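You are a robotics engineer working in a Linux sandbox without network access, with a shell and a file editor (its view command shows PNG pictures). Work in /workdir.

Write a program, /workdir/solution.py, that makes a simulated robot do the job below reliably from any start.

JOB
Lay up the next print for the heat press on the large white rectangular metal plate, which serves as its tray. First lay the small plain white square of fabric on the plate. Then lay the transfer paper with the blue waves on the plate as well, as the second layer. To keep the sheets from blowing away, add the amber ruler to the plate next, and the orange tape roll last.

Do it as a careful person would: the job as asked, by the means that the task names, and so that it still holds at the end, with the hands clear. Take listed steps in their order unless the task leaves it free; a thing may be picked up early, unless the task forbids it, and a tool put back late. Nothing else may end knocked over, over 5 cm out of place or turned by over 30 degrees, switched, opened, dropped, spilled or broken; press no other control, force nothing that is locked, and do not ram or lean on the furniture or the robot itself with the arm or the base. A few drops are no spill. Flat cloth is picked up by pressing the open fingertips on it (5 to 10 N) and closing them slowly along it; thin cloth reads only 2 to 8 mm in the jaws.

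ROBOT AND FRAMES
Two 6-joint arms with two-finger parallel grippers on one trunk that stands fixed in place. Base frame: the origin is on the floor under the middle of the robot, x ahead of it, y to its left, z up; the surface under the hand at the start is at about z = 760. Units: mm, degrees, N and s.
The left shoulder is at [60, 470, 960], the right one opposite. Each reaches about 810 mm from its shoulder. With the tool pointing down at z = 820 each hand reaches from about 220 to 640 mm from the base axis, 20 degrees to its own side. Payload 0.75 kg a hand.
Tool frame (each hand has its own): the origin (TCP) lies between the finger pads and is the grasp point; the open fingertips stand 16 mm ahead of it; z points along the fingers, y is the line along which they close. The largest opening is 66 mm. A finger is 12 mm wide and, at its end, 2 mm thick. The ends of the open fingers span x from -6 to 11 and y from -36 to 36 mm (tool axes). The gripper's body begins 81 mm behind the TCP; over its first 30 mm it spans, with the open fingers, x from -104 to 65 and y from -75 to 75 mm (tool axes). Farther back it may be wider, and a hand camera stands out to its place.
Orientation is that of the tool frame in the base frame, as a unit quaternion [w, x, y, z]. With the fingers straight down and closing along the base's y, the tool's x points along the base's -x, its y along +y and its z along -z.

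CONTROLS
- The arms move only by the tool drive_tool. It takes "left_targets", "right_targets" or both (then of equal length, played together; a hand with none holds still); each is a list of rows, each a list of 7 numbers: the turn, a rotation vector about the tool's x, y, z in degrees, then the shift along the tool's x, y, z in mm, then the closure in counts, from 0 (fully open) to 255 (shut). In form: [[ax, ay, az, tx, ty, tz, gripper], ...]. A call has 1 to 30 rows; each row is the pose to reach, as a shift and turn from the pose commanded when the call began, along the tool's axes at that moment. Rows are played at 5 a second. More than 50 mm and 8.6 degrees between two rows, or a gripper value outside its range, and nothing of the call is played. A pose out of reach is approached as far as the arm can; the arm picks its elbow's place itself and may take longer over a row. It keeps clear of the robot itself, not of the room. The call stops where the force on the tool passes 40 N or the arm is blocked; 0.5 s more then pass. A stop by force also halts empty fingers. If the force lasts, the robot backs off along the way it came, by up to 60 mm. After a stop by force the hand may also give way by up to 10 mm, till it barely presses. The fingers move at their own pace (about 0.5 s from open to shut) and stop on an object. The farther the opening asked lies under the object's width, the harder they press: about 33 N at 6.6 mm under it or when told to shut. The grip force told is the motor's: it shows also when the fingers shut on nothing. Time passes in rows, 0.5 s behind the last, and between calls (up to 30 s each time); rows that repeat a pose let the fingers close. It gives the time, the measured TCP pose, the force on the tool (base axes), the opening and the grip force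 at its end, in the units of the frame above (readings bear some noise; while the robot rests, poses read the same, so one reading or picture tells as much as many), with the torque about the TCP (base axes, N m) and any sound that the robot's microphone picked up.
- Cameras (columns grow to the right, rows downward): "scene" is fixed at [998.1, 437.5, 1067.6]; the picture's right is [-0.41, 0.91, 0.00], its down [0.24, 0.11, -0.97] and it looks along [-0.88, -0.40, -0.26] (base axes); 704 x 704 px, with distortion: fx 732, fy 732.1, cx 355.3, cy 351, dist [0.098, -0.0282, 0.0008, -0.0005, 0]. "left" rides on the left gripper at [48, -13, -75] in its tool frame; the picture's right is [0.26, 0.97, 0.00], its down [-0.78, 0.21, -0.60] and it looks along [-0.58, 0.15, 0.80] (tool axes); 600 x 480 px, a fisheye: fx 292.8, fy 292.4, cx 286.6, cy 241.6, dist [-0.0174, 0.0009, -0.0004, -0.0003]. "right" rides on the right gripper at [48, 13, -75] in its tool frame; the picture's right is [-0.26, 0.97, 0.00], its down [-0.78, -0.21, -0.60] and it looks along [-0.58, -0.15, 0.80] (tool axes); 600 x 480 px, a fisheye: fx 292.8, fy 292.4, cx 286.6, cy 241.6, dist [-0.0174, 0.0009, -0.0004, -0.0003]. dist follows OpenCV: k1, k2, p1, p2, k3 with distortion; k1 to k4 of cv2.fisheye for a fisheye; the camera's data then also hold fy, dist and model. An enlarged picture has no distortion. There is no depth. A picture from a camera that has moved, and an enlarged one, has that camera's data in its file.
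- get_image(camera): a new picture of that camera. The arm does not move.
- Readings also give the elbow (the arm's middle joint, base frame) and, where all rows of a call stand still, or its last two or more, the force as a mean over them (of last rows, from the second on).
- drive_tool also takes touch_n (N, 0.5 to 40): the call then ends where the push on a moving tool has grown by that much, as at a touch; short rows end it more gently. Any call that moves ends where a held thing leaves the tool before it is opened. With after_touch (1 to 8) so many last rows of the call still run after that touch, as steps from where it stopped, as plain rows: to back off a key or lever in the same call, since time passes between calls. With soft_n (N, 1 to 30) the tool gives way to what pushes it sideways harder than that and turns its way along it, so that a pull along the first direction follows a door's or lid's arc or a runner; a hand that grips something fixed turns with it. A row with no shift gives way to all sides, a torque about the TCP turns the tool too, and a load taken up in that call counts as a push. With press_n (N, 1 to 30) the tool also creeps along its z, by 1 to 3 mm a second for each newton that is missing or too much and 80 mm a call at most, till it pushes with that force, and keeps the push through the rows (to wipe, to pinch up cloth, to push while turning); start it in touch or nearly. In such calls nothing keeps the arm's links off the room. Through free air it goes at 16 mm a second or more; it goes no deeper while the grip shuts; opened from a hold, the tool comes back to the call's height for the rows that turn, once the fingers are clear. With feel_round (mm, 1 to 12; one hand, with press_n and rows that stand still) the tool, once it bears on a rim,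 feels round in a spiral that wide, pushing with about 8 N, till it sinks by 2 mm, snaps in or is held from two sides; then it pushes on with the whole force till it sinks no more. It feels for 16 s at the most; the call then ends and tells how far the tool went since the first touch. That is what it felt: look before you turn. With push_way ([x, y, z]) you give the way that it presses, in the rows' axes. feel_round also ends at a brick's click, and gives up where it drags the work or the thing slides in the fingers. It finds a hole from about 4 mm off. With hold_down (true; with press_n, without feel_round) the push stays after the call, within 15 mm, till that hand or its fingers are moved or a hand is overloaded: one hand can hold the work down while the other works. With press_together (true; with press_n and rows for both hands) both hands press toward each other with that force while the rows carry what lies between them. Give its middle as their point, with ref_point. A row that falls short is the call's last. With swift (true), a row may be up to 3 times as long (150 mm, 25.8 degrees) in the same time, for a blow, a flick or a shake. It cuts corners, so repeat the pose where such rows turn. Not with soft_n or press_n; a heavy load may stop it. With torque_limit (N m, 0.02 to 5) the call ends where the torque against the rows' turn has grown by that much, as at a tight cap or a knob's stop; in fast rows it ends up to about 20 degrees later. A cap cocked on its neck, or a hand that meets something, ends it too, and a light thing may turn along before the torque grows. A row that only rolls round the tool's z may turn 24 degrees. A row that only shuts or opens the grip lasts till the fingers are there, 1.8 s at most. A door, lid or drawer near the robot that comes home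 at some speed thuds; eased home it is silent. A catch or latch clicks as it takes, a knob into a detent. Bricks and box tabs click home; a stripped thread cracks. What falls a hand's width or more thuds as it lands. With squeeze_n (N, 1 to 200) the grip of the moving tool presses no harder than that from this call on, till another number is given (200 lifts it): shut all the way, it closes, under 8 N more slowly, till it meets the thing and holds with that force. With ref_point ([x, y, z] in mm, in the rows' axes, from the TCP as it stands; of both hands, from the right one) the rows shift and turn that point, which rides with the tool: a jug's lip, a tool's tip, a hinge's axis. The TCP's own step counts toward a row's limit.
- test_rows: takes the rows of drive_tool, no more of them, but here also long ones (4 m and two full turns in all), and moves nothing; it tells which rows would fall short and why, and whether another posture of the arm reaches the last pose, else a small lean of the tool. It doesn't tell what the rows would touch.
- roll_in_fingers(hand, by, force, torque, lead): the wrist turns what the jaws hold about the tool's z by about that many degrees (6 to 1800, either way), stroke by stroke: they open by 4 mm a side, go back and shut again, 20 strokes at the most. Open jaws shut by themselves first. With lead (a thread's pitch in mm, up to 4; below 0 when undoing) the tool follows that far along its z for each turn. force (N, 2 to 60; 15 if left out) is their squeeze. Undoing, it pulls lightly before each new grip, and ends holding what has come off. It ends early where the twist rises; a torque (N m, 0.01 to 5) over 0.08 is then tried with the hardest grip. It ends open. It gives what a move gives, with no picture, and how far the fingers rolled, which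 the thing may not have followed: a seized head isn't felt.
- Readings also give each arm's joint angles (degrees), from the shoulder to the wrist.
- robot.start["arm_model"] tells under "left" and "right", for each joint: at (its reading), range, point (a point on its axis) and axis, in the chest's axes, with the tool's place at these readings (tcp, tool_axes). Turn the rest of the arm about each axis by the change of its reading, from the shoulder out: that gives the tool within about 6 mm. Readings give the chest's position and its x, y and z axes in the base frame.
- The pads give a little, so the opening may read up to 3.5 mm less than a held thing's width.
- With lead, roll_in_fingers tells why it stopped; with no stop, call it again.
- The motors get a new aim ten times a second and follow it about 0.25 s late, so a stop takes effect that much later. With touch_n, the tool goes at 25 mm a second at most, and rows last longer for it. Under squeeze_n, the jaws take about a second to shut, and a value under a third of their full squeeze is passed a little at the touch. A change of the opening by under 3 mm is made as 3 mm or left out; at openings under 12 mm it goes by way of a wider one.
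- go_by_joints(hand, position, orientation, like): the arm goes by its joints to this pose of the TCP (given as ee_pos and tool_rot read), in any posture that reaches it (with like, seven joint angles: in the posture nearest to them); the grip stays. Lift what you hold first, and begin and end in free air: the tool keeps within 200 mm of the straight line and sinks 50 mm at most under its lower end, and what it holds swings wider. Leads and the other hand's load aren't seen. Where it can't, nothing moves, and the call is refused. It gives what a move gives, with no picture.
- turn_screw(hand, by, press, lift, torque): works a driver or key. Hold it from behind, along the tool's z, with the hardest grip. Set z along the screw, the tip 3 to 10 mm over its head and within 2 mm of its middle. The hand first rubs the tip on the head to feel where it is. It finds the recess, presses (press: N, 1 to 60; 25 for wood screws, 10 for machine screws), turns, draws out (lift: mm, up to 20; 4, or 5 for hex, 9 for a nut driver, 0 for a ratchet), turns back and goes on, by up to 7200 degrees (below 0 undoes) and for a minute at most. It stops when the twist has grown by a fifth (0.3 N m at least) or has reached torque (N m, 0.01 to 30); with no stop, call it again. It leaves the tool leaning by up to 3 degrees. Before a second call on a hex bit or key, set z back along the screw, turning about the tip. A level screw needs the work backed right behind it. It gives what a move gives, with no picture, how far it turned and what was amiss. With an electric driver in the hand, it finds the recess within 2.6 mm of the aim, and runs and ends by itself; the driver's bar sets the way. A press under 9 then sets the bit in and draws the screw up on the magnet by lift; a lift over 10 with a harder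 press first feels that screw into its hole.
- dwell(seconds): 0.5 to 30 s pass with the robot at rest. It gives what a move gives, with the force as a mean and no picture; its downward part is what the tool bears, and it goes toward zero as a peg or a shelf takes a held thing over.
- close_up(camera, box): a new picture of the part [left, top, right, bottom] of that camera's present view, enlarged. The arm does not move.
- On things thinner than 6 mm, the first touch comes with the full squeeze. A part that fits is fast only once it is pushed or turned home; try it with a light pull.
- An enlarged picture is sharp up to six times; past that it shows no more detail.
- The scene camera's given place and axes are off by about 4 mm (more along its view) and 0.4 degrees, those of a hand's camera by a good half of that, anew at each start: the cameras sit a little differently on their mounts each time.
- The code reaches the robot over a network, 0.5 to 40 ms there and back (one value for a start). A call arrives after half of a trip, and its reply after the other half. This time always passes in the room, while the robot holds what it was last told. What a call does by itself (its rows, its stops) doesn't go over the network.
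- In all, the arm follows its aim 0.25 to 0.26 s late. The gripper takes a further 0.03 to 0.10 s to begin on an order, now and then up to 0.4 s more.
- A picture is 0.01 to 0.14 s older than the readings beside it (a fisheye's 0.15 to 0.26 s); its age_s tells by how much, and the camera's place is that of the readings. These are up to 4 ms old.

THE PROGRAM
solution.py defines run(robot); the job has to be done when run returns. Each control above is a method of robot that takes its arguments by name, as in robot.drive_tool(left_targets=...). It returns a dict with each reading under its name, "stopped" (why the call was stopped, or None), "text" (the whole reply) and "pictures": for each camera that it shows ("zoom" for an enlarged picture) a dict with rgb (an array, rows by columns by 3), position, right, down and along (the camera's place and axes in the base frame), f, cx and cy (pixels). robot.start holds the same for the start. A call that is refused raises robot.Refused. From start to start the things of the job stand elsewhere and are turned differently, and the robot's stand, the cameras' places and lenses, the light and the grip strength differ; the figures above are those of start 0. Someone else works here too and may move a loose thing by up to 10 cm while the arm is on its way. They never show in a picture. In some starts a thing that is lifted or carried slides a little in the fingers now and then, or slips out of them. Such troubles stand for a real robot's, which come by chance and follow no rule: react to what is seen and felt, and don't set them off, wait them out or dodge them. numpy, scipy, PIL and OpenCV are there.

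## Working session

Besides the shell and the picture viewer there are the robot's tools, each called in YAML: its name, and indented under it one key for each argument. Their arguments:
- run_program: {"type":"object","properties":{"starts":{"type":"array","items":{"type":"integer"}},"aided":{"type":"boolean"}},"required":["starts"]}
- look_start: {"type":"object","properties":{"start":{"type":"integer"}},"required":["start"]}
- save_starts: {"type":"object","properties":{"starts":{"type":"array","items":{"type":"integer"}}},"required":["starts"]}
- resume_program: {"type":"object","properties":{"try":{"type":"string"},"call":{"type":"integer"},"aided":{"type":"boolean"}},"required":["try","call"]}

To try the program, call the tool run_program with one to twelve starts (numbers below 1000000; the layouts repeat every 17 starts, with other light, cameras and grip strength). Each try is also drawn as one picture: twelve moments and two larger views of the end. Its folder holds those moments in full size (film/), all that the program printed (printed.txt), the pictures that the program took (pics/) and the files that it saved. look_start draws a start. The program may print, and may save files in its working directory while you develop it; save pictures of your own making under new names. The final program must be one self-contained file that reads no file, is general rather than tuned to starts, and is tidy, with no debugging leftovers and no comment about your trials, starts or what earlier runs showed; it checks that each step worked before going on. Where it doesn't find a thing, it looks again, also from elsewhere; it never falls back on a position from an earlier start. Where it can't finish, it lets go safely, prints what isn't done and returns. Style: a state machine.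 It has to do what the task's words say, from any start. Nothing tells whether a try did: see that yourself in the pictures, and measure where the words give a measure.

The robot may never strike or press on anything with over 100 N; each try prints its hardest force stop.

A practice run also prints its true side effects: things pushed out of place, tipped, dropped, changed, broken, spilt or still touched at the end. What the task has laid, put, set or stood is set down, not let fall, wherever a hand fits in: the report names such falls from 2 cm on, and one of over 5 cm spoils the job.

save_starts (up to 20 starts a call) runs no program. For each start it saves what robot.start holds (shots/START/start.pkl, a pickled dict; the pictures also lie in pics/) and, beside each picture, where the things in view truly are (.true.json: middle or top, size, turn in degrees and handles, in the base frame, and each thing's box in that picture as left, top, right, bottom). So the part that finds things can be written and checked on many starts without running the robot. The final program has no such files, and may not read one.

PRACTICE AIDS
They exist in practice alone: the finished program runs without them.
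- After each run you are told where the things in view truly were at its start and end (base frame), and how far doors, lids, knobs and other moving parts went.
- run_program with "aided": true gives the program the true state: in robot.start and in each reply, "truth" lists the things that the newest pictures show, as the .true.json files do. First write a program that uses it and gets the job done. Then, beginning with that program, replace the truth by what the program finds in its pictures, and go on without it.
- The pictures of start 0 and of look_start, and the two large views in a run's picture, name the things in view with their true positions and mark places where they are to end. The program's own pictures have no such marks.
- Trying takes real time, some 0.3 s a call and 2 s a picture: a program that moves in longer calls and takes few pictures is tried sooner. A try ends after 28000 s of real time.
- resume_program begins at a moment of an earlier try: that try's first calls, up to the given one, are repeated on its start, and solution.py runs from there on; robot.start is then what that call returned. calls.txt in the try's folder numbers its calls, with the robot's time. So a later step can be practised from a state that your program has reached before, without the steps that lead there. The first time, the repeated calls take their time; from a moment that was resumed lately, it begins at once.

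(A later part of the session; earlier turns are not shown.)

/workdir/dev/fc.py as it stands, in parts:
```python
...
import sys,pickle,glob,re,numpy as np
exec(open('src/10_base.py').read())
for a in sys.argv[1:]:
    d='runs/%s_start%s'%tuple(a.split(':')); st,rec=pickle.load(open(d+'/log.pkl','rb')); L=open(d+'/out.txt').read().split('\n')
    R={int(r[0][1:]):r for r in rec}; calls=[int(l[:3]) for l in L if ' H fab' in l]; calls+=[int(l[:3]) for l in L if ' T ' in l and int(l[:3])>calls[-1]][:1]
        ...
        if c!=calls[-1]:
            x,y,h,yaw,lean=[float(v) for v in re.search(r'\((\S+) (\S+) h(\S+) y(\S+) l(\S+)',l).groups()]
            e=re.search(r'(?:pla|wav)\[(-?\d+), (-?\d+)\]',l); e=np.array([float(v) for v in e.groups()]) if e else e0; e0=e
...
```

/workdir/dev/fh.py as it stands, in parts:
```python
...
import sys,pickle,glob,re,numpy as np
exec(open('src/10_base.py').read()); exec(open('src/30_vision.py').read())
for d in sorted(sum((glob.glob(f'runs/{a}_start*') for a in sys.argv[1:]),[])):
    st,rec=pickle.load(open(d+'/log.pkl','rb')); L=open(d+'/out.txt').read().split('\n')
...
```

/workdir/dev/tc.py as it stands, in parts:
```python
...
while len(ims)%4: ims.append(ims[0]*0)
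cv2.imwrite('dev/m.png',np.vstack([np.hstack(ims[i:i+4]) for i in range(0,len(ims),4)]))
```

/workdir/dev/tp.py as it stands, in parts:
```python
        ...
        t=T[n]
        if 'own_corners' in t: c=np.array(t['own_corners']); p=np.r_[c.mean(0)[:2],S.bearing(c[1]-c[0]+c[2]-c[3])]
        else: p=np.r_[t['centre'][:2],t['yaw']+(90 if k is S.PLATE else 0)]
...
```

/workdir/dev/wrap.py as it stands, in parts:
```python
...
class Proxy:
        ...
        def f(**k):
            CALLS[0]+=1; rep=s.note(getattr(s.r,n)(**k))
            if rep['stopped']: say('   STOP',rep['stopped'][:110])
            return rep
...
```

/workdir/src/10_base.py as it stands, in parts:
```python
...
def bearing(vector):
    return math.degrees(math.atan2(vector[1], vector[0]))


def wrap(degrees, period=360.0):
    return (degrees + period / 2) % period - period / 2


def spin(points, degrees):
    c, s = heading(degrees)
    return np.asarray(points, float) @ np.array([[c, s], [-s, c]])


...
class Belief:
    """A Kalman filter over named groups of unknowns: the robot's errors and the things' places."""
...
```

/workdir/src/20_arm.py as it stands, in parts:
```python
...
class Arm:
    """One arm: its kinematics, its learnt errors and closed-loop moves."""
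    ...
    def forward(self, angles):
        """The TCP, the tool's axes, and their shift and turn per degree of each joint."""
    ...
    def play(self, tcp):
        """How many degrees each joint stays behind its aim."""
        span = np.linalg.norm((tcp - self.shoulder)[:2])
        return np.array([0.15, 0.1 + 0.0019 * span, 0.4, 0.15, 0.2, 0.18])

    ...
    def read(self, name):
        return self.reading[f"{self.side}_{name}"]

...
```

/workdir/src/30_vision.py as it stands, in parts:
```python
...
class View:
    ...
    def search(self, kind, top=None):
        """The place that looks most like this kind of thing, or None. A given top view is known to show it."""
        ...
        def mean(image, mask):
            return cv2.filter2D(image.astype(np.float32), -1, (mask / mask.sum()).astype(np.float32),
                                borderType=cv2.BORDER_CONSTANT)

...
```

```bash
cd /workdir && awk '$1>=58 && $1<=140' runs/019_start195/out.txt | grep -v "  move" | sed -E 's/ +/ /g; s/\| unk \[[^]]*\]//' | cut -c1-215
```

```text
 58 LAY -> CHECK 
 61 look l pla[9, -2] oth[10, -4] rul[10, -3] tap[10, -2]  (425.5 56.7 h174.7 y-33.6 l8.5 r-0.38)
 61 T fab -0 -4 y6 open 1.00 top 4 cz [2, 4, 2, 2] | wav -2 -25 y11 open 1.00 top 16 cz [3, 8, 3, 3] => sound 2 
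 61 CHECK -> PLAN 
 61 PLAN -> APPROACH LAY ruler left grip [0.0, 0.0] y0 o48 lean 5/5 berth [0.0, 25.0, 0.0] tw -62/47 st 508/536 cost 0.3
 63 look l pla[9, -3] rul[10, -2] tap[9, -2]  (509.3 215.6 h97.2 y-90.3 l5.5 r-0.24)
 65 look l pla[9, -3] tap[9, -2]  (508.5 223.5 h37.7 y-90.5 l5.0 r-0.40)
 65 L rul at 458 276 y-89 onplate 27 226 y1 z [0, 3] tilt 0
 65 APPROACH -> PLAN 
 66 look s pla[8, -2] oth[11, -2] tap[9, -2]  
 69 look l pla[8, -2] oth[11, -1] tap[9, -1] rul[11, -1]  (500.7 223.2 h207.8 y-20.3 l3.4 r0.36)
 69 PLAN -> APPROACH LAY ruler left grip [0.0, 0.0] y0 o48 lean 5/5 berth [0.0, 25.0, 0.0] tw -66/47 st 445/536 cost 0.3
 71 look l pla[8, -2] rul[10, -1] tap[9, -1]  (468.0 274.1 h99.7 y-89.2 l5.1 r-0.07)
 73 look l pla[9, -2] rul[10, -1]  (467.9 279.1 h39.6 y-89.6 l5.2 r-0.12)
 75 look l pla[8, -3] rul[10, -1]  (467.3 277.1 h11.0 y-89.7 l5.0 r-0.33)
 75 APPROACH -> GRASP 
 77 press [2.0] {} (467.5 276.4 h-1.5 y-89.9 l4.8 r-0.16) w 47.7 ff 0.0 F [0.5, 0.9, 8.1]
 78 press [2.0, 0.0] {'rows': 4} (467.3 276.0 h-1.5 y-90.1 l4.9 r-0.07) w 26.9 ff 30.5 F [-1.2, 0.7, 7.5]
 79 touch [0.0] {} (468.0 275.8 h-0.6 y-90.1 l5.0 r0.01) w 26.9 ff 30.5 F [-5.0, 2.5, -3.4]
 81 look l pla[8, -3] tap[9, -1]  (468.1 275.3 h40.7 y-90.1 l5.0 r0.00)
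 81 H rul at 459 275 y-90 onplate 28 225 y0 z [42, 45] tilt 0 | held err [1, 0] y-0 grip [-2.0, -1.0] 0 q0.98 s0.49
 81 GRASP -> CARRY 
 82 STOP stopped in row 11 (left hand): the held thing left the tool; the commanded pose is now the measured one
 82 CARRY -> RECOVER 
 83 fingers [14.0] {} (460.7 212.1 h41.4 y-56.2 l5.4 r0.47) w 14.1 ff 0.0 F [3.1, -2.8, -0.1]
 83 RECOVER -> CHECK 
 86 look l oth[11, -2] rul[10, -2] tap[9, -1]  (472.9 206.5 h171.2 y-23.0 l-0.1 r-0.05)
 88 look l pla[9, -2] oth[11, -2] rul[10, -2] tap[9, -1]  (427.2 56.9 h168.7 y-33.6 l7.7 r0.58)
 88 T fab -0 -4 y6 open 1.00 top 4 cz [2, 4, 2, 2] | wav -2 -25 y11 open 1.00 top 16 cz [3, 8, 3, 3] | rul 23 182 y25 z [0, 3] tilt 0 => sound 2 known True [23.0, 182.0, -65.0] 150x28
 88 CHECK -> PLAN 
 88 PLAN -> APPROACH LAY ruler left grip [-40.0, 0.0] y0 o48 lean 10/10 berth [0.0, 25.0, 0.0] tw -40/52 st 408/499 cost 38.8
 90 look l pla[9, -3] oth[11, -2] rul[10, -2]  (446.1 265.0 h96.5 y-65.0 l10.4 r-0.22)
 92 look l pla[9, -3] rul[9, -2]  (443.3 271.9 h42.2 y-65.1 l10.5 r-0.25)
 94 look l pla[9, -4] rul[10, -2]  (446.3 270.8 h12.0 y-65.4 l10.0 r0.08)
 94 APPROACH -> GRASP 
 96 press [2.0] {} (447.9 264.5 h-0.6 y-65.2 l10.1 r0.26) w 48.2 ff 0.8 F [-7.9, 5.7, 8.2]
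 97 press [2.0, 0.0] {'rows': 4} (447.7 262.8 h-0.7 y-65.4 l10.1 r0.27) w 26.9 ff 30.8 F [-10.5, 4.6, 5.3]
 98 touch [0.0] {} (448.5 262.2 h-0.2 y-65.3 l10.2 r0.33) w 26.9 ff 31.2 F [-6.1, 3.2, -3.2]
100 look l tap[9, -1]  (450.9 260.2 h42.2 y-65.5 l10.3 r0.48)
100 H rul at 458 229 y-65 onplate 27 179 y25 z [43, 47] tilt 1 | held err [0, 2] y0 grip [-36.0, -1.0] -1 q0.98 s0.44
100 GRASP -> CARRY 
101 STOP stopped in row 15 (left hand): the held thing left the tool; the commanded pose is now the measured one
101 CARRY -> RECOVER 
102 fingers [14.0] {} (415.6 144.5 h41.9 y-14.5 l11.0 r0.37) w 14.1 ff 0.0 F [1.9, -2.8, 1.1]
102 RECOVER -> CHECK 
105 look l pla[9, -3] oth[11, -2] rul[8, -1] tap[9, -2]  (459.7 130.8 h168.8 y-28.5 l-0.5 r-0.13)
107 look l pla[9, -3] oth[11, -3] rul[10, 0] tap[9, -2]  (426.5 55.7 h167.1 y-33.6 l7.7 r0.22)
107 T fab -0 -4 y6 open 1.00 top 4 cz [2, 4, 2, 2] | wav -2 -25 y11 open 1.00 top 16 cz [3, 8, 3, 3] | rul 8 107 y-33 z [1, 18] tilt 6 => sound 2 known True [8.0, 110.0, -34.0] 150x28
107 CHECK -> PLAN 
107 PLAN -> APPROACH LAY ruler left grip [60.0, 0.0] y0 o39 lean 10/10 berth [0.0, 25.0, 180.0] tw 4/-132 st 521/534 cost 44.9
109 look l rul[9, 0]  (498.4 123.3 h92.6 y-35.0 l9.7 r-0.24)
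111 look l pla[9, -2] rul[9, -1]  (492.0 126.2 h38.0 y-33.9 l9.7 r-0.32)
113 look l rul[10, -1]  (496.5 123.7 h8.4 y-33.9 l10.3 r0.15)
113 APPROACH -> GRASP 
115 press [2.0] {} (496.5 122.8 h-0.5 y-34.4 l9.8 r0.19) w 38.6 ff 0.0 F [-11.3, 9.3, 6.3]
116 press [2.0, 0.0] {'rows': 4} (497.5 120.8 h-0.4 y-34.3 l9.9 r-0.15) w 26.9 ff 31.1 F [-13.9, 10.6, 6.4]
117 touch [0.0] {} (498.8 120.3 h-0.1 y-34.5 l10.2 r0.08) w 26.9 ff 31.1 F [-5.9, 5.6, -1.1]
119 look l  (500.8 119.6 h41.1 y-34.5 l10.4 r0.16)
119 H rul at 443 154 y-33 onplate 8 102 y-33 z [43, 59] tilt 5 | held err [4, 4] y-1 grip [60.0, 0.0] 0 q0.69 s0.27
119 GRASP -> CARRY 
122 look l tap[8, -2]  (386.3 73.7 h41.6 y-180.2 l9.6 r0.25)
122 H rul at 437 77 y-179 onplate 2 25 y1 z [42, 60] tilt 6 | held err [4, -2] y-3 grip [60.0, -0.0] 2 q0.78 s0.31
123 look s pla[8, -2] oth[11, -2]  
123 CARRY -> LAY 
130 look l  (384.6 74.7 h5.2 y-179.0 l10.0 r0.25)
130 H rul at 435 78 y-178 onplate 0 26 y2 z [6, 23] tilt 5 | held err [1, -2] y-3 grip [59.0, -0.0] 2 q0.78 s0.31
131 fingers [40.9] {} (384.7 74.5 h5.2 y-179.2 l10.0 r0.26) w 41.0 ff 0.0 F [-10.4, 11.5, 3.7]
132 LAY -> CHECK 
136 look l pla[8, -2] oth[11, -2] rul[8, -2]  (429.0 57.7 h174.9 y-33.3 l8.3 r0.06)
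136 T fab -1 -4 y5 open 1.00 top 4 cz [2, 4, 2, 2] | wav -4 -24 y11 open 1.00 top 17 cz [3, 9, 3, 3] | rul 1 27 y3 z [2, 6] tilt 1 => sound 3 
136 CHECK -> PLAN 
137 look s pla[8, -2] oth[11, -2]  
139 look l pla[8, -2] oth[11, -2] rul[8, -2] tap[9, -2]  (375.0 197.9 h214.1 y-28.7 l0.5 r-0.64)
139 PLAN -> APPROACH DRAG tape roll left grip [39.0, 14.0] y330 o14 lean 0/0 berth [329.0, 322.0, -0.0] tw 6/-6 st 434/336 cost 194.3
```

```bash
cd /workdir && for s in 195 207; do echo == $s; awk '/APPROACH LAY wave/{p=1} p{print} p&&/ T /{exit}' runs/019_start$s/out.txt | sed -E 's/ +/ /g; s/\| unk \[[^]]*\]//; s/at [-0-9]+ [-0-9]+ y[-0-9]+ onplate//' | cut -c1-170; done
```

```text
== 195
 34 PLAN -> APPROACH LAY wave transfer left grip [-42.0, 0.0] y270 o44 lean 15/20 berth [0.0, 0.0, 90.0] tw -29/55 st 552/545 cost 2.1
 35 move l (286.8 -88.0 h95.0 y264.6 l15.0 r0.60) err 0.8 0.1 h0.0 y0.1 r0.02 w44.0
 36 look l wav[8, -2]  (288.1 -87.6 h94.7 y-95.2 l14.7 r0.64)
 37 move l (287.6 -77.3 h40.0 y264.7 l15.0 r0.60) err -1.8 -0.8 h-0.8 y-0.6 r-0.04 w44.0
 38 look l wav[8, -2]  (285.8 -78.1 h39.2 y-95.9 l14.7 r0.57)
 39 move l (286.8 -85.5 h9.5 y264.7 l15.0 r0.60) err 0.8 0.3 h-3.0 y-0.2 r-0.15 w44.0
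 40 look l wav[8, -2]  (287.8 -85.2 h6.4 y-95.5 l14.9 r0.45)
 40 APPROACH -> GRASP 
 41 move l (286.7 -87.0 h4.0 y264.7 l15.0 r0.60) err 0.2 0.1 h-3.6 y-0.2 r-0.23 w44.0
 42 press [8.0] {} (288.9 -91.4 h-1.2 y-95.3 l15.9 r1.10) w 44.2 ff 0.7 F [-4.2, 10.2, 12.5]
 43 press [8.0] {'rows': 2, 'roll': -0.5} (288.9 -91.8 h-1.1 y-95.4 l16.1 r0.88) w 44.0 ff 0.0 F [-7.5, 17.3, 9.7]
 44 press [8.0] {'rows': 2, 'roll': -0.28} (289.5 -93.9 h-0.9 y-95.3 l16.4 r0.64) w 43.8 ff 0.1 F [-8.3, 19.2, 10.4]
 45 press [8.0, 0.0] {} (291.4 -95.0 h-0.5 y-95.1 l16.5 r0.94) w 4.2 ff 5.8 F [1.2, -0.1, 12.4]
 46 touch [0.0] {} (290.6 -96.0 h-0.1 y-95.1 l16.9 r0.72) w 1.4 ff 31.5 F [9.8, -21.6, -2.3]
 47 look l  (290.6 -96.0 h-0.1 y-95.1 l16.9 r0.72)
 47 H wav  -124 -148 y-5 open 0.93 top 27 cz [0, 8, 4, 27] | held err [22, -8] y-9 grip [-49.0, -0.0] 279 q0.52 s0.26
 48 move l (290.6 -96.0 h72.0 y-95.1 l16.9 r0.72) err 0.7 -0.8 h5.1 y-0.2 r-0.06 w1.4
 49 look l  (291.3 -96.7 h77.1 y-95.3 l16.8 r0.66)
 49 H wav  -125 -150 y-12 open 0.80 top 92 cz [76, 89, 31, 50] | held err [25, -7] y-3 grip [-49.0, -0.0] 279 q0.52 s0.26
 49 GRASP -> CARRY 
 51 move l (439.9 12.9 h72.0 y369.0 l20.0 r0.00) err -0.2 -0.2 h0.3 y0.1 r0.21 w1.4
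 52 look l pla[9, -2] rul[10, -2] tap[9, -2]  (439.7 12.2 h72.4 y9.1 l19.9 r0.21)
 52 H wav  0 -11 y2 open 0.82 top 89 cz [69, 87, 33, 49] | held err [0, 25] y-2 grip [-49.0, -0.0] 279 q0.52 s0.26
 52 CARRY -> LAY 
 53 move l (439.5 13.1 h50.0 y368.9 l20.0 r0.00) err 0.1 0.5 h-1.6 y0.2 r0.16 w1.4
 54 move l (434.4 -2.6 h14.0 y368.9 l20.0 r0.00) err -0.2 -0.5 h1.0 y0.1 r0.04 w1.4
 55 move l (437.3 -2.2 h6.0 y368.9 l20.0 r0.00) err 0.4 -0.2 h-0.6 y-0.0 r-0.10 w1.4
 56 look l oth[10, -4] tap[9, -2]  (438.1 -2.6 h5.0 y8.9 l20.3 r-0.08)
 56 H wav  -2 -23 y5 open 0.92 top 22 cz [1, 19, 4, 7] | held err [1, 22] y-6 grip [-49.0, -0.0] 279 q0.52 s0.26
 58 move l (424.6 -20.2 h45.0 y8.5 l20.6 r-0.62) err -1.4 0.2 h-2.0 y0.2 r0.53 w30.2
 58 LAY -> CHECK 
 59 move l (423.1 -20.0 h95.0 y8.8 l20.6 r-0.09) err -0.5 0.1 h2.2 y-0.1 r-0.05 w30.2
 60 move l (427.2 55.9 h170.0 y-33.6 l8.0 r0.00) err -1.5 0.8 h4.4 y0.1 r-0.37 w65.9
 61 look l pla[9, -2] oth[10, -4] rul[10, -3] tap[10, -2]  (425.5 56.7 h174.7 y-33.6 l8.5 r-0.38)
 61 T fab -0 -4 y6 open 1.00 top 4 cz [2, 4, 2, 2] | wav -2 -25 y11 open 1.00 top 16 cz [3, 8, 3, 3] => sound 2 
== 207
 34 PLAN -> APPROACH LAY wave transfer left grip [-42.0, 0.0] y270 o44 lean 10/5 berth [0.0, 0.0, 270.0] tw -35/-60 st 543/352 cost 0.9
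 35 move l (336.0 -34.7 h95.0 y264.9 l10.0 r0.60) err 3.0 2.5 h-6.9 y0.2 r-0.47 w43.7
 36 look l wav[7, 2]  (340.0 -31.2 h88.5 y-94.8 l8.8 r0.16)
 37 move l (335.8 -27.7 h40.0 y264.8 l10.0 r0.60) err -2.1 0.4 h-12.0 y-0.1 r-0.58 w43.7
 38 look l wav[7, 2]  (333.9 -27.7 h28.4 y-95.3 l8.8 r0.05)
 42 move l (335.3 -32.8 h9.5 y264.8 l10.0 r0.60) err -1.1 1.2 h-2.2 y-0.0 r-0.37 w43.7
 43 look l wav[6, 3]  (333.4 -30.3 h7.1 y-95.1 l9.6 r0.24)
 43 APPROACH -> GRASP 
 44 move l (335.6 -34.8 h4.0 y264.9 l10.0 r0.60) err 1.9 -1.0 h0.5 y-0.1 r0.31 w43.7
 45 press [8.0] {} (338.9 -37.4 h-2.5 y-95.3 l10.5 r1.18) w 44.4 ff 1.3 F [-5.7, 12.9, 13.5]
 46 press [8.0] {'rows': 2, 'roll': -0.58} (339.0 -37.9 h-2.5 y-95.1 l10.4 r1.08) w 43.9 ff 0.2 F [-7.5, 14.3, 12.3]
 47 press [8.0] {'rows': 2, 'roll': -0.48} (339.8 -39.6 h-2.5 y-94.7 l11.2 r0.50) w 43.5 ff 0.1 F [-10.7, 18.4, 11.1]
 48 press [8.0, 0.0] {} (342.9 -41.4 h-2.2 y-94.7 l11.5 r1.16) w 5.3 ff 3.7 F [-4.2, 11.7, 12.5]
 49 touch [0.0] {} (343.3 -43.7 h0.4 y-94.7 l11.6 r1.00) w 1.4 ff 32.0 F [-5.4, 9.1, -1.5]
 50 look l  (343.3 -43.7 h0.4 y-94.7 l11.6 r1.00)
 50 H wav  -256 -66 y4 open 0.82 top 34 cz [1, 12, 34, 18] | held err [22, -3] y-1 grip [-47.0, -1.0] 274 q0.51 s0.27
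 51 move l (343.3 -43.7 h72.0 y-94.7 l11.6 r1.00) err -1.6 0.4 h0.1 y-0.2 r0.09 w1.4
 52 look l  (341.7 -43.3 h72.1 y-94.9 l11.9 r1.09)
 52 H wav  -256 -68 y5 open 0.85 top 90 cz [73, 85, 79, 80] | held err [19, -2] y-3 grip [-47.0, -1.0] 274 q0.51 s0.27
 52 GRASP -> CARRY 
 53 move l (319.7 222.1 h72.0 y622.3 l5.0 r0.00) err 0.2 -3.6 h3.9 y-0.1 r0.50 w1.4
 54 look l pla[6, 1]  (319.9 218.8 h75.7 y-97.8 l6.4 r0.49)
 54 H wav  -4 3 y2 open 0.84 top 90 cz [79, 82, 74, 85] | held err [19, -3] y-2 grip [-47.0, -1.0] 274 q0.51 s0.27
 54 CARRY -> LAY 
 55 move l (319.6 222.0 h50.0 y622.3 l5.0 r0.00) err 1.6 -0.4 h4.0 y0.2 r0.57 w1.4
 56 move l (305.0 225.9 h14.0 y622.3 l5.0 r0.00) err -0.5 0.1 h1.2 y-0.1 r0.22 w1.4
 58 move l (304.9 225.2 h6.0 y622.3 l5.0 r0.00) err -0.4 -0.8 h-1.3 y-0.3 r-0.00 w1.4
 59 look l  (304.6 224.4 h4.7 y-98.0 l5.1 r-0.00)
 59 H wav  1 22 y-1 open 0.83 top 39 cz [9, 8, 39, 14] | held err [21, -6] y-0 grip [-47.0, -1.0] 274 q0.51 s0.27
 61 move l (290.6 232.0 h45.0 y-97.7 l5.0 r-0.59) err -0.6 -1.1 h0.3 y-0.3 r0.10 w29.9
 61 LAY -> CHECK 
 62 move l (290.0 230.9 h95.0 y-98.0 l5.1 r-0.49) err 0.5 -0.0 h-0.7 y0.0 r0.00 w29.9
 63 move l (361.4 210.6 h170.0 y-28.8 l0.0 r0.00) err -0.6 1.4 h1.0 y0.1 r0.25 w66.0
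 64 look l pla[6, 1] oth[7, 1] rul[7, 3] tap[6, 2]  (360.5 211.2 h171.0 y-28.7 l-0.0 r0.21)
 64 T fab -4 -3 y-6 open 1.00 top 4 cz [3, 2, 2, 3] | wav 4 25 y2 open 0.94 top 27 cz [27, 12, 13, 2] => sound 2 
```

```bash
cd /workdir && cat > dev/ph.py <<'EOF'
# paper in hand right after the pinch: true offset in the hand's level frame, hand slide, paper shift
import sys,pickle,glob,re,numpy as np
exec(open('src/10_base.py').read()); exec(open('src/30_vision.py').read())
ims=[]
for d in sorted(sum((glob.glob(f'runs/{a}_start*') for a in sys.argv[1:]),[])):
    st,rec=pickle.load(open(d+'/log.pkl','rb')); L=open(d+'/out.txt').read().split('\n')
    H=[int(l[:3]) for l in L if ' H wav' in l]
    if len(H)<4: continue
    R={int(r[0][1:]):r for r in rec}; H=H[-4:]
    looks=[l for l in L if ' look ' in l and int(l[:3])<=H[0]][-2:]
    P=[np.array([float(v) for v in re.search(r'\((\S+) (\S+) h(\S+) y(\S+) l(\S+)',l).groups()]) for l in looks]
    e=np.array([float(v) for v in re.search(r'wav\[(-?\d+), (-?\d+)\]',looks[0]).groups()])
    Q=[np.array({t['name']:t for t in R[int(l[:3])][4]}['wave transfer']['own_corners']) for l in looks]
    yaw=P[1][3]; f=lambda v:spin(v,-yaw); c=[q.mean(0)[:2]+e for q in Q]; Y=[bearing(q[1]-q[0]+q[2]-q[3]) for q in Q]
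    h=[l for l in L if ' H wav' in l][-4]
    print(d[5:8],d[-3:],R[H[0]][1][0],'lean %2d'%P[0][4],'before %3d %3d'%tuple(f(c[0]-P[0][:2])),'after %3d %3d y%3d'%(*f(c[1]-P[1][:2]),wrap(Y[1]-yaw,90)),'hand slid %3d %3d'%tuple(f(P[1][:2]-P[0][:2])),'paper slid %3d %3d'%tuple(f(c[1]-c[0])),h[h.find('held err'):])
    ims.append([cv2.resize(R[k][3]['rgb'][:300,60:540,::-1],None,fx=.5,fy=.5) for k in (H[0],H[2],H[3])])
ims=[np.vstack(i) for i in ims][-10:]
while len(ims)%5: ims.append(ims[0]*0)
cv2.imwrite('dev/m.png',np.vstack([np.hstack(ims[i:i+5]) for i in range(0,len(ims),5)]))
EOF
python dev/ph.py 018 019
```

```text
018 187 l lean 25 before   2  41 after   1  26 y -3 hand slid  11   4 paper slid   9 -10 held err [1, -2] y3 grip [-27.0, 2.0] 271 q0.56 s0.31
018 188 l lean  9 before   2  41 after   0  25 y -3 hand slid   9   4 paper slid   7 -11 held err [5, -2] y2 grip [-30.0, 1.0] 272 q0.63 s0.33
018 192 l lean  5 before   0 -43 after   8 -25 y -5 hand slid   4 -12 paper slid  12   4 held err [-8, -4] y5 grip [0.0, 30.0] 0 q0.26 s0.14
018 193 l lean  5 before   0 -42 after  -3 -34 y  6 hand slid   2  -5 paper slid   0   2 held err [8, 8] y-9 grip [-5.0, 26.0] 3 q0.71 s0.42
018 194 l lean  0 before   1  42 after   0  24 y -4 hand slid   8  10 paper slid   7  -6 held err [3, -2] y2 grip [-27.0, 0.0] 272 q0.60 s0.32
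018 195 l lean 15 before   2  41 after   1  24 y -4 hand slid   8   5 paper slid   7 -12 held err [3, -2] y1 grip [-29.0, 2.0] 274 q0.55 s0.29
018 197 l lean 19 before  20  48 after  20  30 y -5 hand slid  22   5 paper slid  22 -12 held err [1, 21] y5 grip [-30.0, 0.0] 270 q0.24 s0.13
018 198 l lean 30 before   5  42 after   3  26 y -1 hand slid  10   5 paper slid   8 -10 held err [0, -2] y6 grip [-26.0, 7.0] 266 q0.48 s0.26
018 200 l lean  0 before   0  41 after  -1  24 y -3 hand slid   6   5 paper slid   4 -11 held err [5, -3] y1 grip [-29.0, 0.0] 272 q0.45 s0.24
018 202 r lean  0 before   0 -40 after   0 -25 y -5 hand slid   1  -3 paper slid   1  11 held err [4, -1] y4 grip [-29.0, -1.0] 91 q0.53 s0.29
018 203 r lean  0 before   0 -41 after   0 -26 y -5 hand slid   2  -3 paper slid   2  11 held err [3, -1] y4 grip [-30.0, -1.0] 91 q0.52 s0.28
019 189 l lean 30 before   6  41 after   3  25 y  1 hand slid  11   4 paper slid   8 -11 held err [3, 3] y-1 grip [-30.0, 0.0] 270 q0.38 s0.20
019 192 l lean  5 before   1 -42 after   8 -24 y -3 hand slid   6  -9 paper slid  13   8 held err [-8, -6] y3 grip [0.0, 30.0] 0 q0.33 s0.17
019 193 l lean  4 before   2 -42 after   8 -25 y -3 hand slid   5  -7 paper slid  11   9 held err [-8, -4] y3 grip [0.0, 30.0] 0 q0.38 s0.20
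019 195 l lean 14 before   3  40 after   1  25 y  0 hand slid  10   3 paper slid   8 -11 held err [22, -8] y-9 grip [-49.0, -0.0] 279 q0.52 s0.26
019 200 l lean  0 before   0  41 after   0  26 y -1 hand slid   5   6 paper slid   4  -8 held err [-2, -1] y2 grip [-24.0, 1.0] 270 q0.68 s0.36
019 206 r lean 14 before   2  41 after   0  27 y -1 hand slid  10  -8 paper slid   7 -21 held err [0, 2] y3 grip [26.0, -1.0] 88 q0.64 s0.39
019 207 l lean  9 before   5  44 after   0  25 y -2 hand slid  12  10 paper slid   6  -8 held err [22, -3] y-1 grip [-47.0, -1.0] 274 q0.51 s0.27
019 214 r lean 15 before   2  41 after   2  26 y -2 hand slid  11  -6 paper slid  10 -20 held err [-7, 1] y-4 grip [35.0, -1.0] 97 q0.59 s0.36
019 216 l lean 24 before  13 -46 after  14 -23 y 12 hand slid  18 -13 paper slid  19  10 held err [-20, -5] y-13 grip [0.0, 30.0] 0 q0.00 s0.00
019 218 r lean 10 before   1  41 after   1  27 y -1 hand slid   7  -7 paper slid   7 -21 held err [3, -1] y1 grip [24.0, -1.0] 90 q0.69 s0.42
```

View /workdir/dev/m.png

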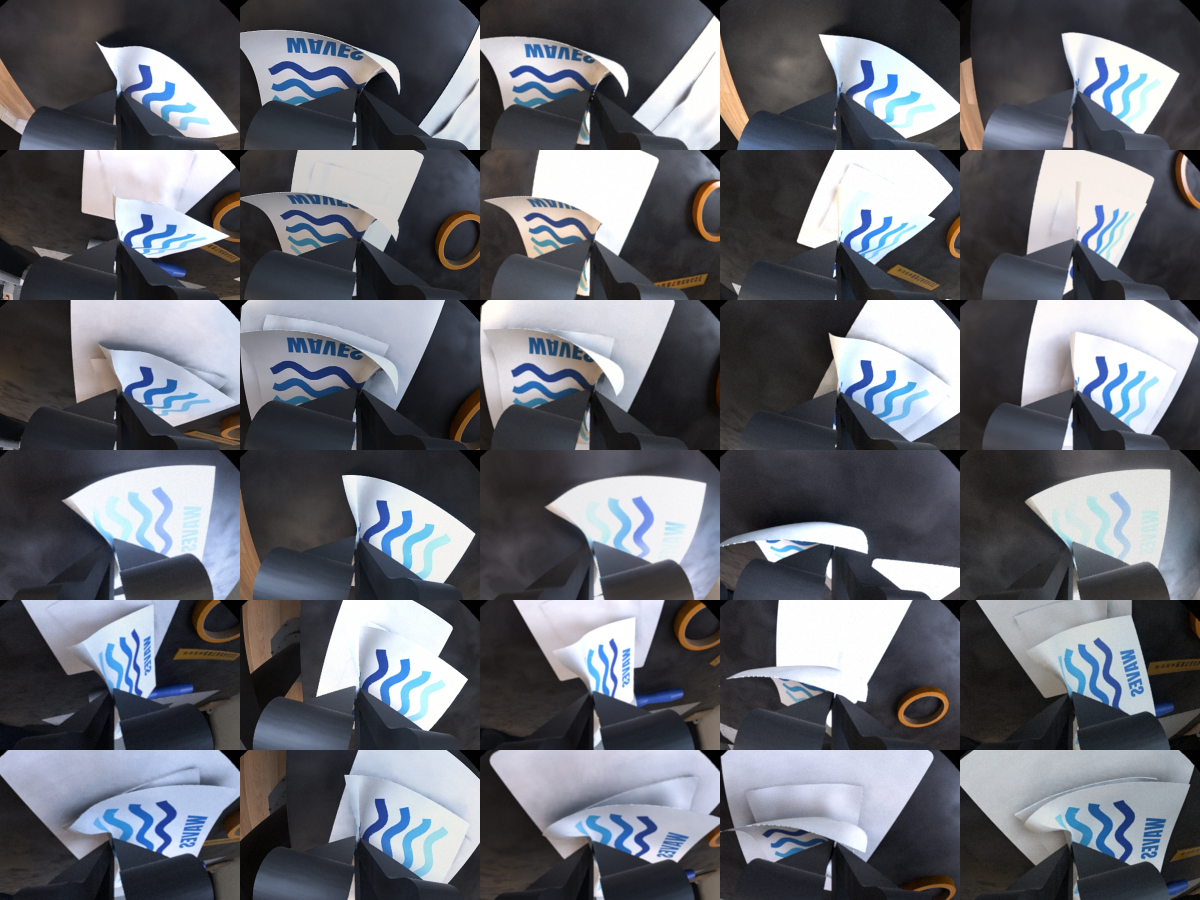

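```bash
cd /workdir && for s in 018_start197 019_start216; do echo == $s; awk '/APPROACH LAY wave/{p=1} p{print} p&&/ touch /{exit}' runs/$s/out.txt | sed -E 's/ +/ /g; s/\| unk \[[^]]*\]//; s/at [-0-9]+ [-0-9]+ y[-0-9]+ onplate//' | cut -c1-170; done
python - <<'EOF'
import pickle,numpy as np
np.set_printoptions(precision=2,suppress=True,linewidth=200)
for s,lo,hi in(('018_start197',38,48),('019_start216',38,50)):
    for f in pickle.load(open(f'/workdir/runs/{s}/fol.pkl','rb')):
        if lo<=f['call']<=hi: print(f['call'],'h %.0f dh %.1f'%(f['h'],f['dh']),'step',f['goals'][-1]-f['before'],'miss',f['after']-f['goals'][-1],'sl0',f['slack0'])
EOF
```

```text
== 018_start197
 37 PLAN -> APPROACH LAY wave transfer left grip [-42.0, 0.0] y270 o44 lean 20/20 berth [0.0, 0.0, 90.0] tw -33/55 st 553/546 cost 3.0
 38 move r (330.0 -400.0 h220.0 y15.0 l5.0 r0.00) err 0.4 1.3 h1.9 y0.3 r1.57 w66.0
 39 move l (325.9 -86.8 h95.0 y265.2 l20.0 r0.60) err -3.2 5.4 h-17.8 y-0.1 r-0.77 w44.0
 40 look l wav[-3, 0]  (323.0 -81.5 h76.5 y-94.8 l18.3 r-0.30)
 41 move l (327.0 -72.2 h40.0 y265.2 l20.0 r0.60) err -4.1 3.6 h-21.6 y-0.0 r-1.37 w44.0
 42 look l wav[-2, 0]  (322.7 -68.7 h18.7 y-94.9 l18.7 r-0.79)
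 46 move l (326.3 -83.4 h9.5 y265.2 l20.0 r0.60) err -2.5 3.3 h-5.3 y-0.2 r-0.26 w44.0
 47 look l wav[-2, 0]  (323.9 -80.1 h4.1 y-95.0 l19.0 r0.32)
 47 APPROACH -> GRASP 
 48 move l (328.4 -100.0 h4.0 y264.5 l20.0 r0.60) err -1.4 -0.1 h0.0 y0.4 r-0.50 w44.0
 49 press [8.0] {} (327.1 -100.7 h3.9 y-95.2 l19.9 r0.20) w 44.0 ff 0.0 F [-3.2, 8.0, 12.3]
 50 press [8.0] {'rows': 2, 'roll': 0.4} (327.7 -102.8 h3.6 y-95.4 l20.3 r0.98) w 44.0 ff 0.0 F [6.3, -8.6, 13.6]
 51 press [8.0] {'rows': 2, 'roll': -0.38} (327.4 -102.7 h3.7 y-95.4 l20.2 r0.74) w 44.0 ff 0.3 F [-9.5, 19.5, 11.8]
 52 press [8.0, 0.0] {} (327.7 -104.2 h4.2 y-95.3 l20.6 r0.56) w 1.5 ff 29.6 F [-7.0, 16.4, 12.1]
 53 touch [0.0] {} (327.1 -103.0 h0.4 y-95.5 l20.3 r0.36) w 1.5 ff 30.0 F [-7.4, 14.7, -2.5]
== 019_start216
 36 PLAN -> APPROACH LAY wave transfer left grip [0.0, 42.0] y0 o44 lean 25/20 berth [0.0, 0.0, 0.0] tw 60/62 st 556/524 cost 5.4
 37 move r (330.0 -400.0 h220.0 y15.0 l5.0 r0.00) err 1.3 0.7 h-0.7 y-0.3 r1.58 w65.8
 38 move l (379.3 -48.5 h95.0 y-5.6 l25.0 r-0.60) err -2.3 6.8 h-18.8 y-0.0 r1.88 w44.0
 39 look l pla[8, -1] wav[5, 0] tap[20, 15]  (376.0 -44.0 h73.7 y-5.5 l24.3 r1.46)
 40 move l (361.0 -46.9 h40.0 y-5.6 l25.0 r-0.60) err 2.0 6.1 h-17.3 y0.3 r1.40 w44.0
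 41 look l pla[8, -2] wav[5, 0]  (363.0 -40.8 h23.1 y-5.3 l24.4 r0.52)
 45 move l (374.9 -48.3 h9.5 y-5.6 l25.0 r-0.60) err 0.7 0.3 h-0.4 y-0.1 r0.11 w44.0
 46 look l pla[8, -1] wav[5, 0]  (375.4 -47.9 h9.4 y-5.7 l24.8 r-0.60)
 46 APPROACH -> GRASP 
 47 move l (386.3 -54.6 h4.0 y-5.9 l25.0 r-0.60) err 1.8 1.3 h0.1 y0.3 r0.20 w44.0
 48 press [8.0] {} (389.1 -55.6 h0.4 y-5.6 l25.5 r-0.86) w 44.5 ff 1.6 F [-13.4, 23.9, 11.7]
 49 press [8.0] {'rows': 2, 'roll': 0.26} (389.2 -55.7 h0.3 y-5.6 l25.5 r-0.86) w 44.5 ff 2.0 F [-5.9, 6.6, 12.3]
 50 press [8.0] {'rows': 2, 'roll': 0.26} (389.6 -56.4 h0.5 y-5.6 l25.5 r-0.74) w 44.4 ff 1.1 F [-13.7, 25.8, 13.2]
 51 press [8.0, 0.0] {} (392.0 -60.3 h0.6 y-5.8 l26.4 r-1.49) w 1.5 ff 32.7 F [-7.7, 15.0, 10.7]
 52 touch [0.0] {} (393.1 -62.5 h0.6 y-6.1 l26.1 r-1.69) w 1.4 ff 33.3 F [4.8, -9.7, -0.5]
38 h 220 dh 1.9 step [-43.37 -51.25  57.24   8.08   7.97 -22.89] miss [-1.13 -0.65  0.36  1.82 -0.37 -1.91] sl0 [-0.23 -0.53 -1.    1.    1.    0.58]
39 h 95 dh -17.8 step [ 64.59  65.1  -67.62   9.09  -9.55 -18.12] miss [ 0.11  1.2   0.82 -0.39 -0.05  0.12] sl0 [ 1. -1. -1. -1.  1.  1.]
41 h 40 dh -21.6 step [-0.92 -0.1   7.91  1.9  -9.25 -3.6 ] miss [ 0.12  2.1  -0.01  0.4  -0.25 -0.2 ] sl0 [ 0.25 -0.97 -1.    1.    1.   -1.  ]
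43 h 10 dh -5.7 step [ 0.59  2.75 -3.23 -0.41 -1.56  0.54] miss [-0.09  0.85 -0.47  0.01 -0.14 -0.14] sl0 [-1.   -0.97  1.   -1.    0.23  0.12]
44 h 10 dh -5.4 step [ 0.1  -0.82  0.5   0.09  0.18  0.14] miss [-0.1   0.72 -0.3   0.11 -0.28  0.06] sl0 [ 1.    0.31  0.18 -1.   -0.32  1.  ]
45 h 10 dh -5.3 step [ 0.03 -0.61  0.1  -0.2   0.44  0.03] miss [ 0.07  0.51  0.    0.2  -0.14 -0.03] sl0 [ 1.   -1.    1.   -0.64  1.    0.64]
46 h 10 dh -5.3 step [ 0.03 -0.52  0.01 -0.23  0.09  0.08] miss [ 0.17  0.22  0.19 -0.47  0.41  0.22] sl0 [ 0.56 -1.    1.   -1.    1.    0.82]
48 h 4 dh 0.0 step [ 0.41  4.16 -8.11 -0.11  2.96  0.57] miss [-0.01  0.04  0.01  0.11  0.24  0.43] sl0 [-0.59 -1.    0.53  1.   -1.   -0.32]
38 h 95 dh -18.8 step [ 69.3   66.97 -68.73 -25.97  -5.23  87.56] miss [ 0.    0.93  1.73 -0.43 -0.47  0.44] sl0 [ 1.  -1.  -0.2 -1.   1.   1. ]
40 h 40 dh -17.3 step [ 1.4   0.09  6.79 -1.73 -7.76  5.35] miss [-0.3   1.71  0.11 -0.27 -0.24  0.15] sl0 [ 0.98 -0.52 -1.    1.    1.   -1.  ]
42 h 10 dh -9.1 step [-0.87  2.98 -2.96 -0.13 -1.63 -0.52] miss [ 0.27  1.02 -0.24 -0.17  0.13  0.02] sl0 [ 1.   -0.38  0.72  0.83  0.21  0.18]
43 h 10 dh -9.3 step [-0.21 -1.    0.25  0.12 -0.2   0.1 ] miss [ 0.11  1.   -0.15 -0.02 -0.3   0.3 ] sl0 [-1.    0.16 -0.39  0.71 -1.   -1.  ]
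44 h 10 dh -8.9 step [-0.1  -0.95  0.08  0.02  0.29 -0.32] miss [-0.1   0.85 -0.08  0.18  0.31  0.02] sl0 [-1.   -1.    1.    1.    0.49 -1.  ]
45 h 10 dh -0.4 step [ 0.03 -0.82 -0.03 -0.1  -0.2  -0.16] miss [-0.13 -0.08  0.13 -0.   -0.1  -0.14] sl0 [-0.34 -1.    1.   -0.17 -0.54 -1.  ]
47 h 4 dh 0.1 step [-0.71  3.02 -4.92  0.5   1.29 -1.79] miss [-0.09  0.18 -0.38 -0.1   0.41  0.19] sl0 [ 0.52 -0.93  0.53 -0.68 -0.5  -0.23]
```

```bash
cd /workdir && cat > dev/fr.py <<'EOF'
# reconstruct the commanded joint angles and show command - measured for the shoulder and elbow
import pickle,glob,sys,numpy as np,cv2
rows=[]
for d in sorted(sum((glob.glob(f'runs/{a}_start*') for a in sys.argv[1:]),[])):
    F=pickle.load(open(d+'/fol.pkl','rb')); cmd={}; last={}; pts=[]
    for f in F:
        s=f['side']
        if s in last and np.abs(last[s]-f['before']).max()>0.15: cmd[s]=None     # a press in between
        if s not in cmd: cmd[s]=f['before'].copy()
        sl=f['slack0'].copy(); q=f['before']
        for g in f['goals']:
            st=g-q; sl=sl+(np.sign(st)-sl)*np.clip(abs(st)/.08-.2,0,1); q=g
        if f['stop']: cmd[s]=f['after'].copy()
        elif cmd[s] is not None:
            if 'play0' not in f: f['play0']=last.get(s+'p',f['play'])
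            cmd[s]=cmd[s]+(q+f['play']*sl)-(f['before']+f['play0']*f['slack0'])
            if s=='left': pts.append((f['call'],f['play'][1],(cmd[s]-f['after'])[1],(f['after']-f['before'])[1],sl[1],f['dh']))
        last[s]=f['after']; last[s+'p']=f['play']
    print(d[5:8],d[-3:],' '.join('%d:p%.1f e%+.1f m%+.1f s%+.0f|'%p[:5] for p in pts[:9]))
dh=np.array([(f['dh'],f['h'],f['stretch']) for d in sum((glob.glob(f'runs/{a}_start*') for a in sys.argv[1:]),[]) for f in pickle.load(open(d+'/fol.pkl','rb')) if not f['stop'] and f['h']<100])
for lo,hi in((0,450),(450,530),(530,600)):
    m=(dh[:,2]>=lo)&(dh[:,2]<hi); print(lo,m.sum(),np.percentile(dh[m,0],[1,5,25,50,75,95,99]).round(1))
EOF
python dev/fr.py 019
```

```text
019 189 2:p1.2 e+0.6 m+22.9 s+1| 4:p1.2 e-0.0 m-2.6 s+0| 6:p0.6 e-0.8 m-49.2 s-1| 40:p1.3 e-0.1 m+64.7 s+1| 42:p1.2 e-0.0 m+2.5 s+1| 44:p1.3 e+1.4 m+4.1 s+1| 45:p1.3 e-1.1 m-0.1 s-1| 46:p1.3 e-1.7 m-0.4 s-1| 47:p1.3 e-2.2 m-0.1 s-1|
019 192 2:p1.0 e+0.6 m+7.4 s+1| 4:p1.1 e+0.6 m+11.5 s+1| 6:p1.3 e+0.4 m+18.2 s+1| 8:p1.3 e-2.2 m+0.0 s-1| 10:p1.3 e+0.4 m+5.0 s+1| 12:p1.3 e+0.1 m+1.7 s+1|
019 193 3:p1.0 e+0.4 m+20.6 s+1| 5:p1.0 e+0.1 m+5.2 s+1| 7:p1.1 e+0.3 m+4.1 s+1| 9:p1.3 e+0.2 m+18.8 s+1| 11:p1.3 e-2.5 m-0.4 s-1| 13:p1.3 e+0.2 m+4.6 s+1| 15:p1.3 e+0.0 m+1.7 s+1|
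019 195 2:p1.1 e+0.6 m+26.8 s+1| 4:p1.2 e+0.2 m-0.9 s+1| 6:p1.4 e-0.2 m+25.3 s+1| 8:p1.3 e-3.1 m-0.5 s-1| 10:p1.4 e-0.4 m+4.7 s+1| 12:p1.4 e-0.3 m+1.4 s+1| 84:p1.0 e-1.3 m-4.8 s-1| 85:p1.0 e+0.7 m+1.3 s+1| 87:p1.1 e+0.6 m+8.4 s+1|
019 200 2:p0.9 e+0.5 m+16.3 s+1| 4:p1.1 e-0.0 m+21.4 s+1| 6:p1.3 e-0.2 m+18.3 s+1| 8:p1.3 e-1.9 m+0.2 s-1| 10:p1.3 e-0.3 m+4.2 s+1| 11:p1.3 e-2.7 m-0.2 s-1| 12:p1.3 e-3.1 m-0.3 s-1| 13:p1.3 e-3.2 m-0.4 s-1| 15:p1.3 e-0.2 m+0.2 s+1|
019 206 3:p1.0 e+0.5 m+4.4 s+1| 5:p1.0 e-1.6 m-3.1 s-1| 7:p1.1 e+0.8 m+5.7 s+1| 9:p1.2 e+0.9 m+6.7 s+1| 11:p1.2 e+0.2 m-3.4 s+0| 13:p0.6 e-0.6 m-48.8 s-1| 78:p1.2 e+0.1 m+68.0 s+1| 80:p1.2 e+0.1 m+3.9 s+1| 82:p1.2 e+1.1 m+2.1 s+1|
019 207 2:p0.8 e+0.2 m+27.1 s+1| 4:p1.1 e-0.0 m+20.3 s+1| 6:p1.3 e-0.6 m+24.2 s+1| 8:p1.3 e-2.7 m-0.2 s-1| 10:p1.3 e-0.4 m+4.4 s+1| 12:p1.3 e-0.1 m+1.2 s+1|
019 214 2:p1.1 e+0.4 m+21.1 s+1| 4:p1.2 e+0.9 m+2.0 s+1| 6:p0.6 e-0.7 m-49.8 s-1| 67:p0.9 e+0.2 m+39.4 s+1| 69:p0.9 e+0.2 m+6.0 s+1| 71:p0.9 e+0.0 m+4.0 s+1| 72:p0.9 e-1.7 m-0.1 s-1| 73:p0.9 e-2.0 m-0.9 s-1| 75:p0.9 e+0.2 m+0.5 s+1|
019 216 2:p1.1 e+0.4 m+7.2 s+1| 4:p1.2 e+0.6 m-1.2 s+1| 6:p0.6 e-0.6 m-45.7 s-1| 38:p1.2 e+0.3 m+67.9 s+1| 40:p1.2 e+0.5 m+1.8 s+1| 42:p1.2 e+1.1 m+4.0 s+1| 43:p1.2 e-1.3 m+0.0 s-1| 44:p1.2 e-2.2 m-0.1 s-1| 45:p1.2 e-2.1 m-0.9 s-1|
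019 218 2:p1.1 e+0.3 m+15.9 s+1| 4:p1.2 e+0.8 m+2.3 s+1| 6:p0.6 e-0.8 m-50.0 s-1| 67:p1.2 e+0.5 m+59.8 s+1| 69:p1.1 e+0.4 m+3.9 s+1| 71:p1.1 e+0.4 m+3.3 s+1| 72:p1.1 e-1.8 m+0.0 s-1| 73:p1.1 e-2.4 m-0.3 s-1| 74:p1.1 e-2.2 m-0.9 s-1|
0 193 [-9.2 -4.6 -1.7 -0.3  1.   4.8  5.9]
450 166 [-11.   -8.5  -2.   -0.2   1.5   4.3   6.6]
530 270 [-21.8 -13.1  -4.   -0.8   0.7   3.4   5.7]
```

```bash
cd /workdir && cat > dev/fr2.py <<'EOF'
import pickle,glob,sys,numpy as np
for f in sorted(glob.glob('src/[12]*.py')): exec(open(f).read())
np.set_printoptions(precision=3,suppress=True,linewidth=200)
class Rb: pass
D=[]; seg=0
for d in sorted(sum((glob.glob(f'runs/{a}_start*') for a in sys.argv[1:]),[])):
    F=pickle.load(open(d+'/fol.pkl','rb')); rb=Rb(); rb.start=pickle.load(open(d+'/log.pkl','rb'))[0]; A={s:Arm(rb,s,Belief()) for s in('left','right')}
    cmd={}; last={}; S={}
    for f in F:
        s=f['side']; a=A[s]
        if s not in last or np.abs(last[s]-f['before']).max()>0.15: cmd[s]=f['before'].copy(); seg+=1; S[s]=seg
        sl=f['slack0'].copy(); q=f['before']
        for g in f['goals']:
            st=g-q; sl=sl+(np.sign(st)-sl)*np.clip(abs(st)/.08-.2,0,1); q=g
        last[s]=f['after']
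        if f['stop']: del last[s]; continue
        p0=a.play(a.forward(f['before'])[0])
        cmd[s]=cmd[s]+(q+f['play']*sl)-(f['before']+p0*f['slack0'])
        G=np.vstack([f['before'],f['goals']]); tail=G[-1]-G[max(0,len(G)-1-max(2,len(G)//3))]; mv=f['after']-f['before']
        ok=(np.abs(sl)>.9)&(np.sign(tail)==np.sign(sl))&(np.sign(mv)==np.sign(sl))&(abs(mv)>.5)&(f['h']>12)
        J=a.forward(f['after'])[2][2]; W=a.forward(f['after']); 
        D.append((S[s],cmd[s]-f['after'],np.sign(sl),ok,J))
for j in range(6):
    R=[(s,e[j],sl[j],J[j]) for s,e,sl,ok,J in D if ok[j]]; R=np.array(R); X=np.c_[R[:,2],R[:,2]*abs(R[:,3]),R[:,3]]; y=R[:,1].copy()
    for s in set(R[:,0]): m=R[:,0]==s; X[m]-=X[m].mean(0); y[m]-=y[m].mean()
    c=np.linalg.lstsq(X,y,rcond=None)[0]; c2=np.linalg.lstsq(X[:,:2],y,rcond=None)[0]
    print(j,len(R),'play0,play/J,sag/J',c,'rms %.2f'%(y-X@c).std(),'without sag %.2f'%(y-X[:,:2]@c2).std(),'J range',np.percentile(R[:,3],[5,95]))
EOF
python dev/fr2.py 018 019
```

```text
0 586 play0,play/J,sag/J [0.05 0.   0.  ] rms 0.27 without sag 0.27 J range [ 0. -0.]
1 976 play0,play/J,sag/J [0.494 0.068 0.161] rms 0.22 without sag 0.30 J range [-10.875  -4.737]
2 940 play0,play/J,sag/J [ 0.291  0.008 -0.113] rms 0.33 without sag 0.33 J range [-6.406 -3.713]
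3 597 play0,play/J,sag/J [-0.076  0.149 -0.187] rms 0.45 without sag 0.47 J range [-1.388  1.209]
4 927 play0,play/J,sag/J [0.125 0.12  0.161] rms 0.26 without sag 0.26 J range [-1.118  0.157]
5 790 play0,play/J,sag/J [ -0.002 183.526 324.514] rms 0.44 without sag 0.44 J range [-0.  0.]
```

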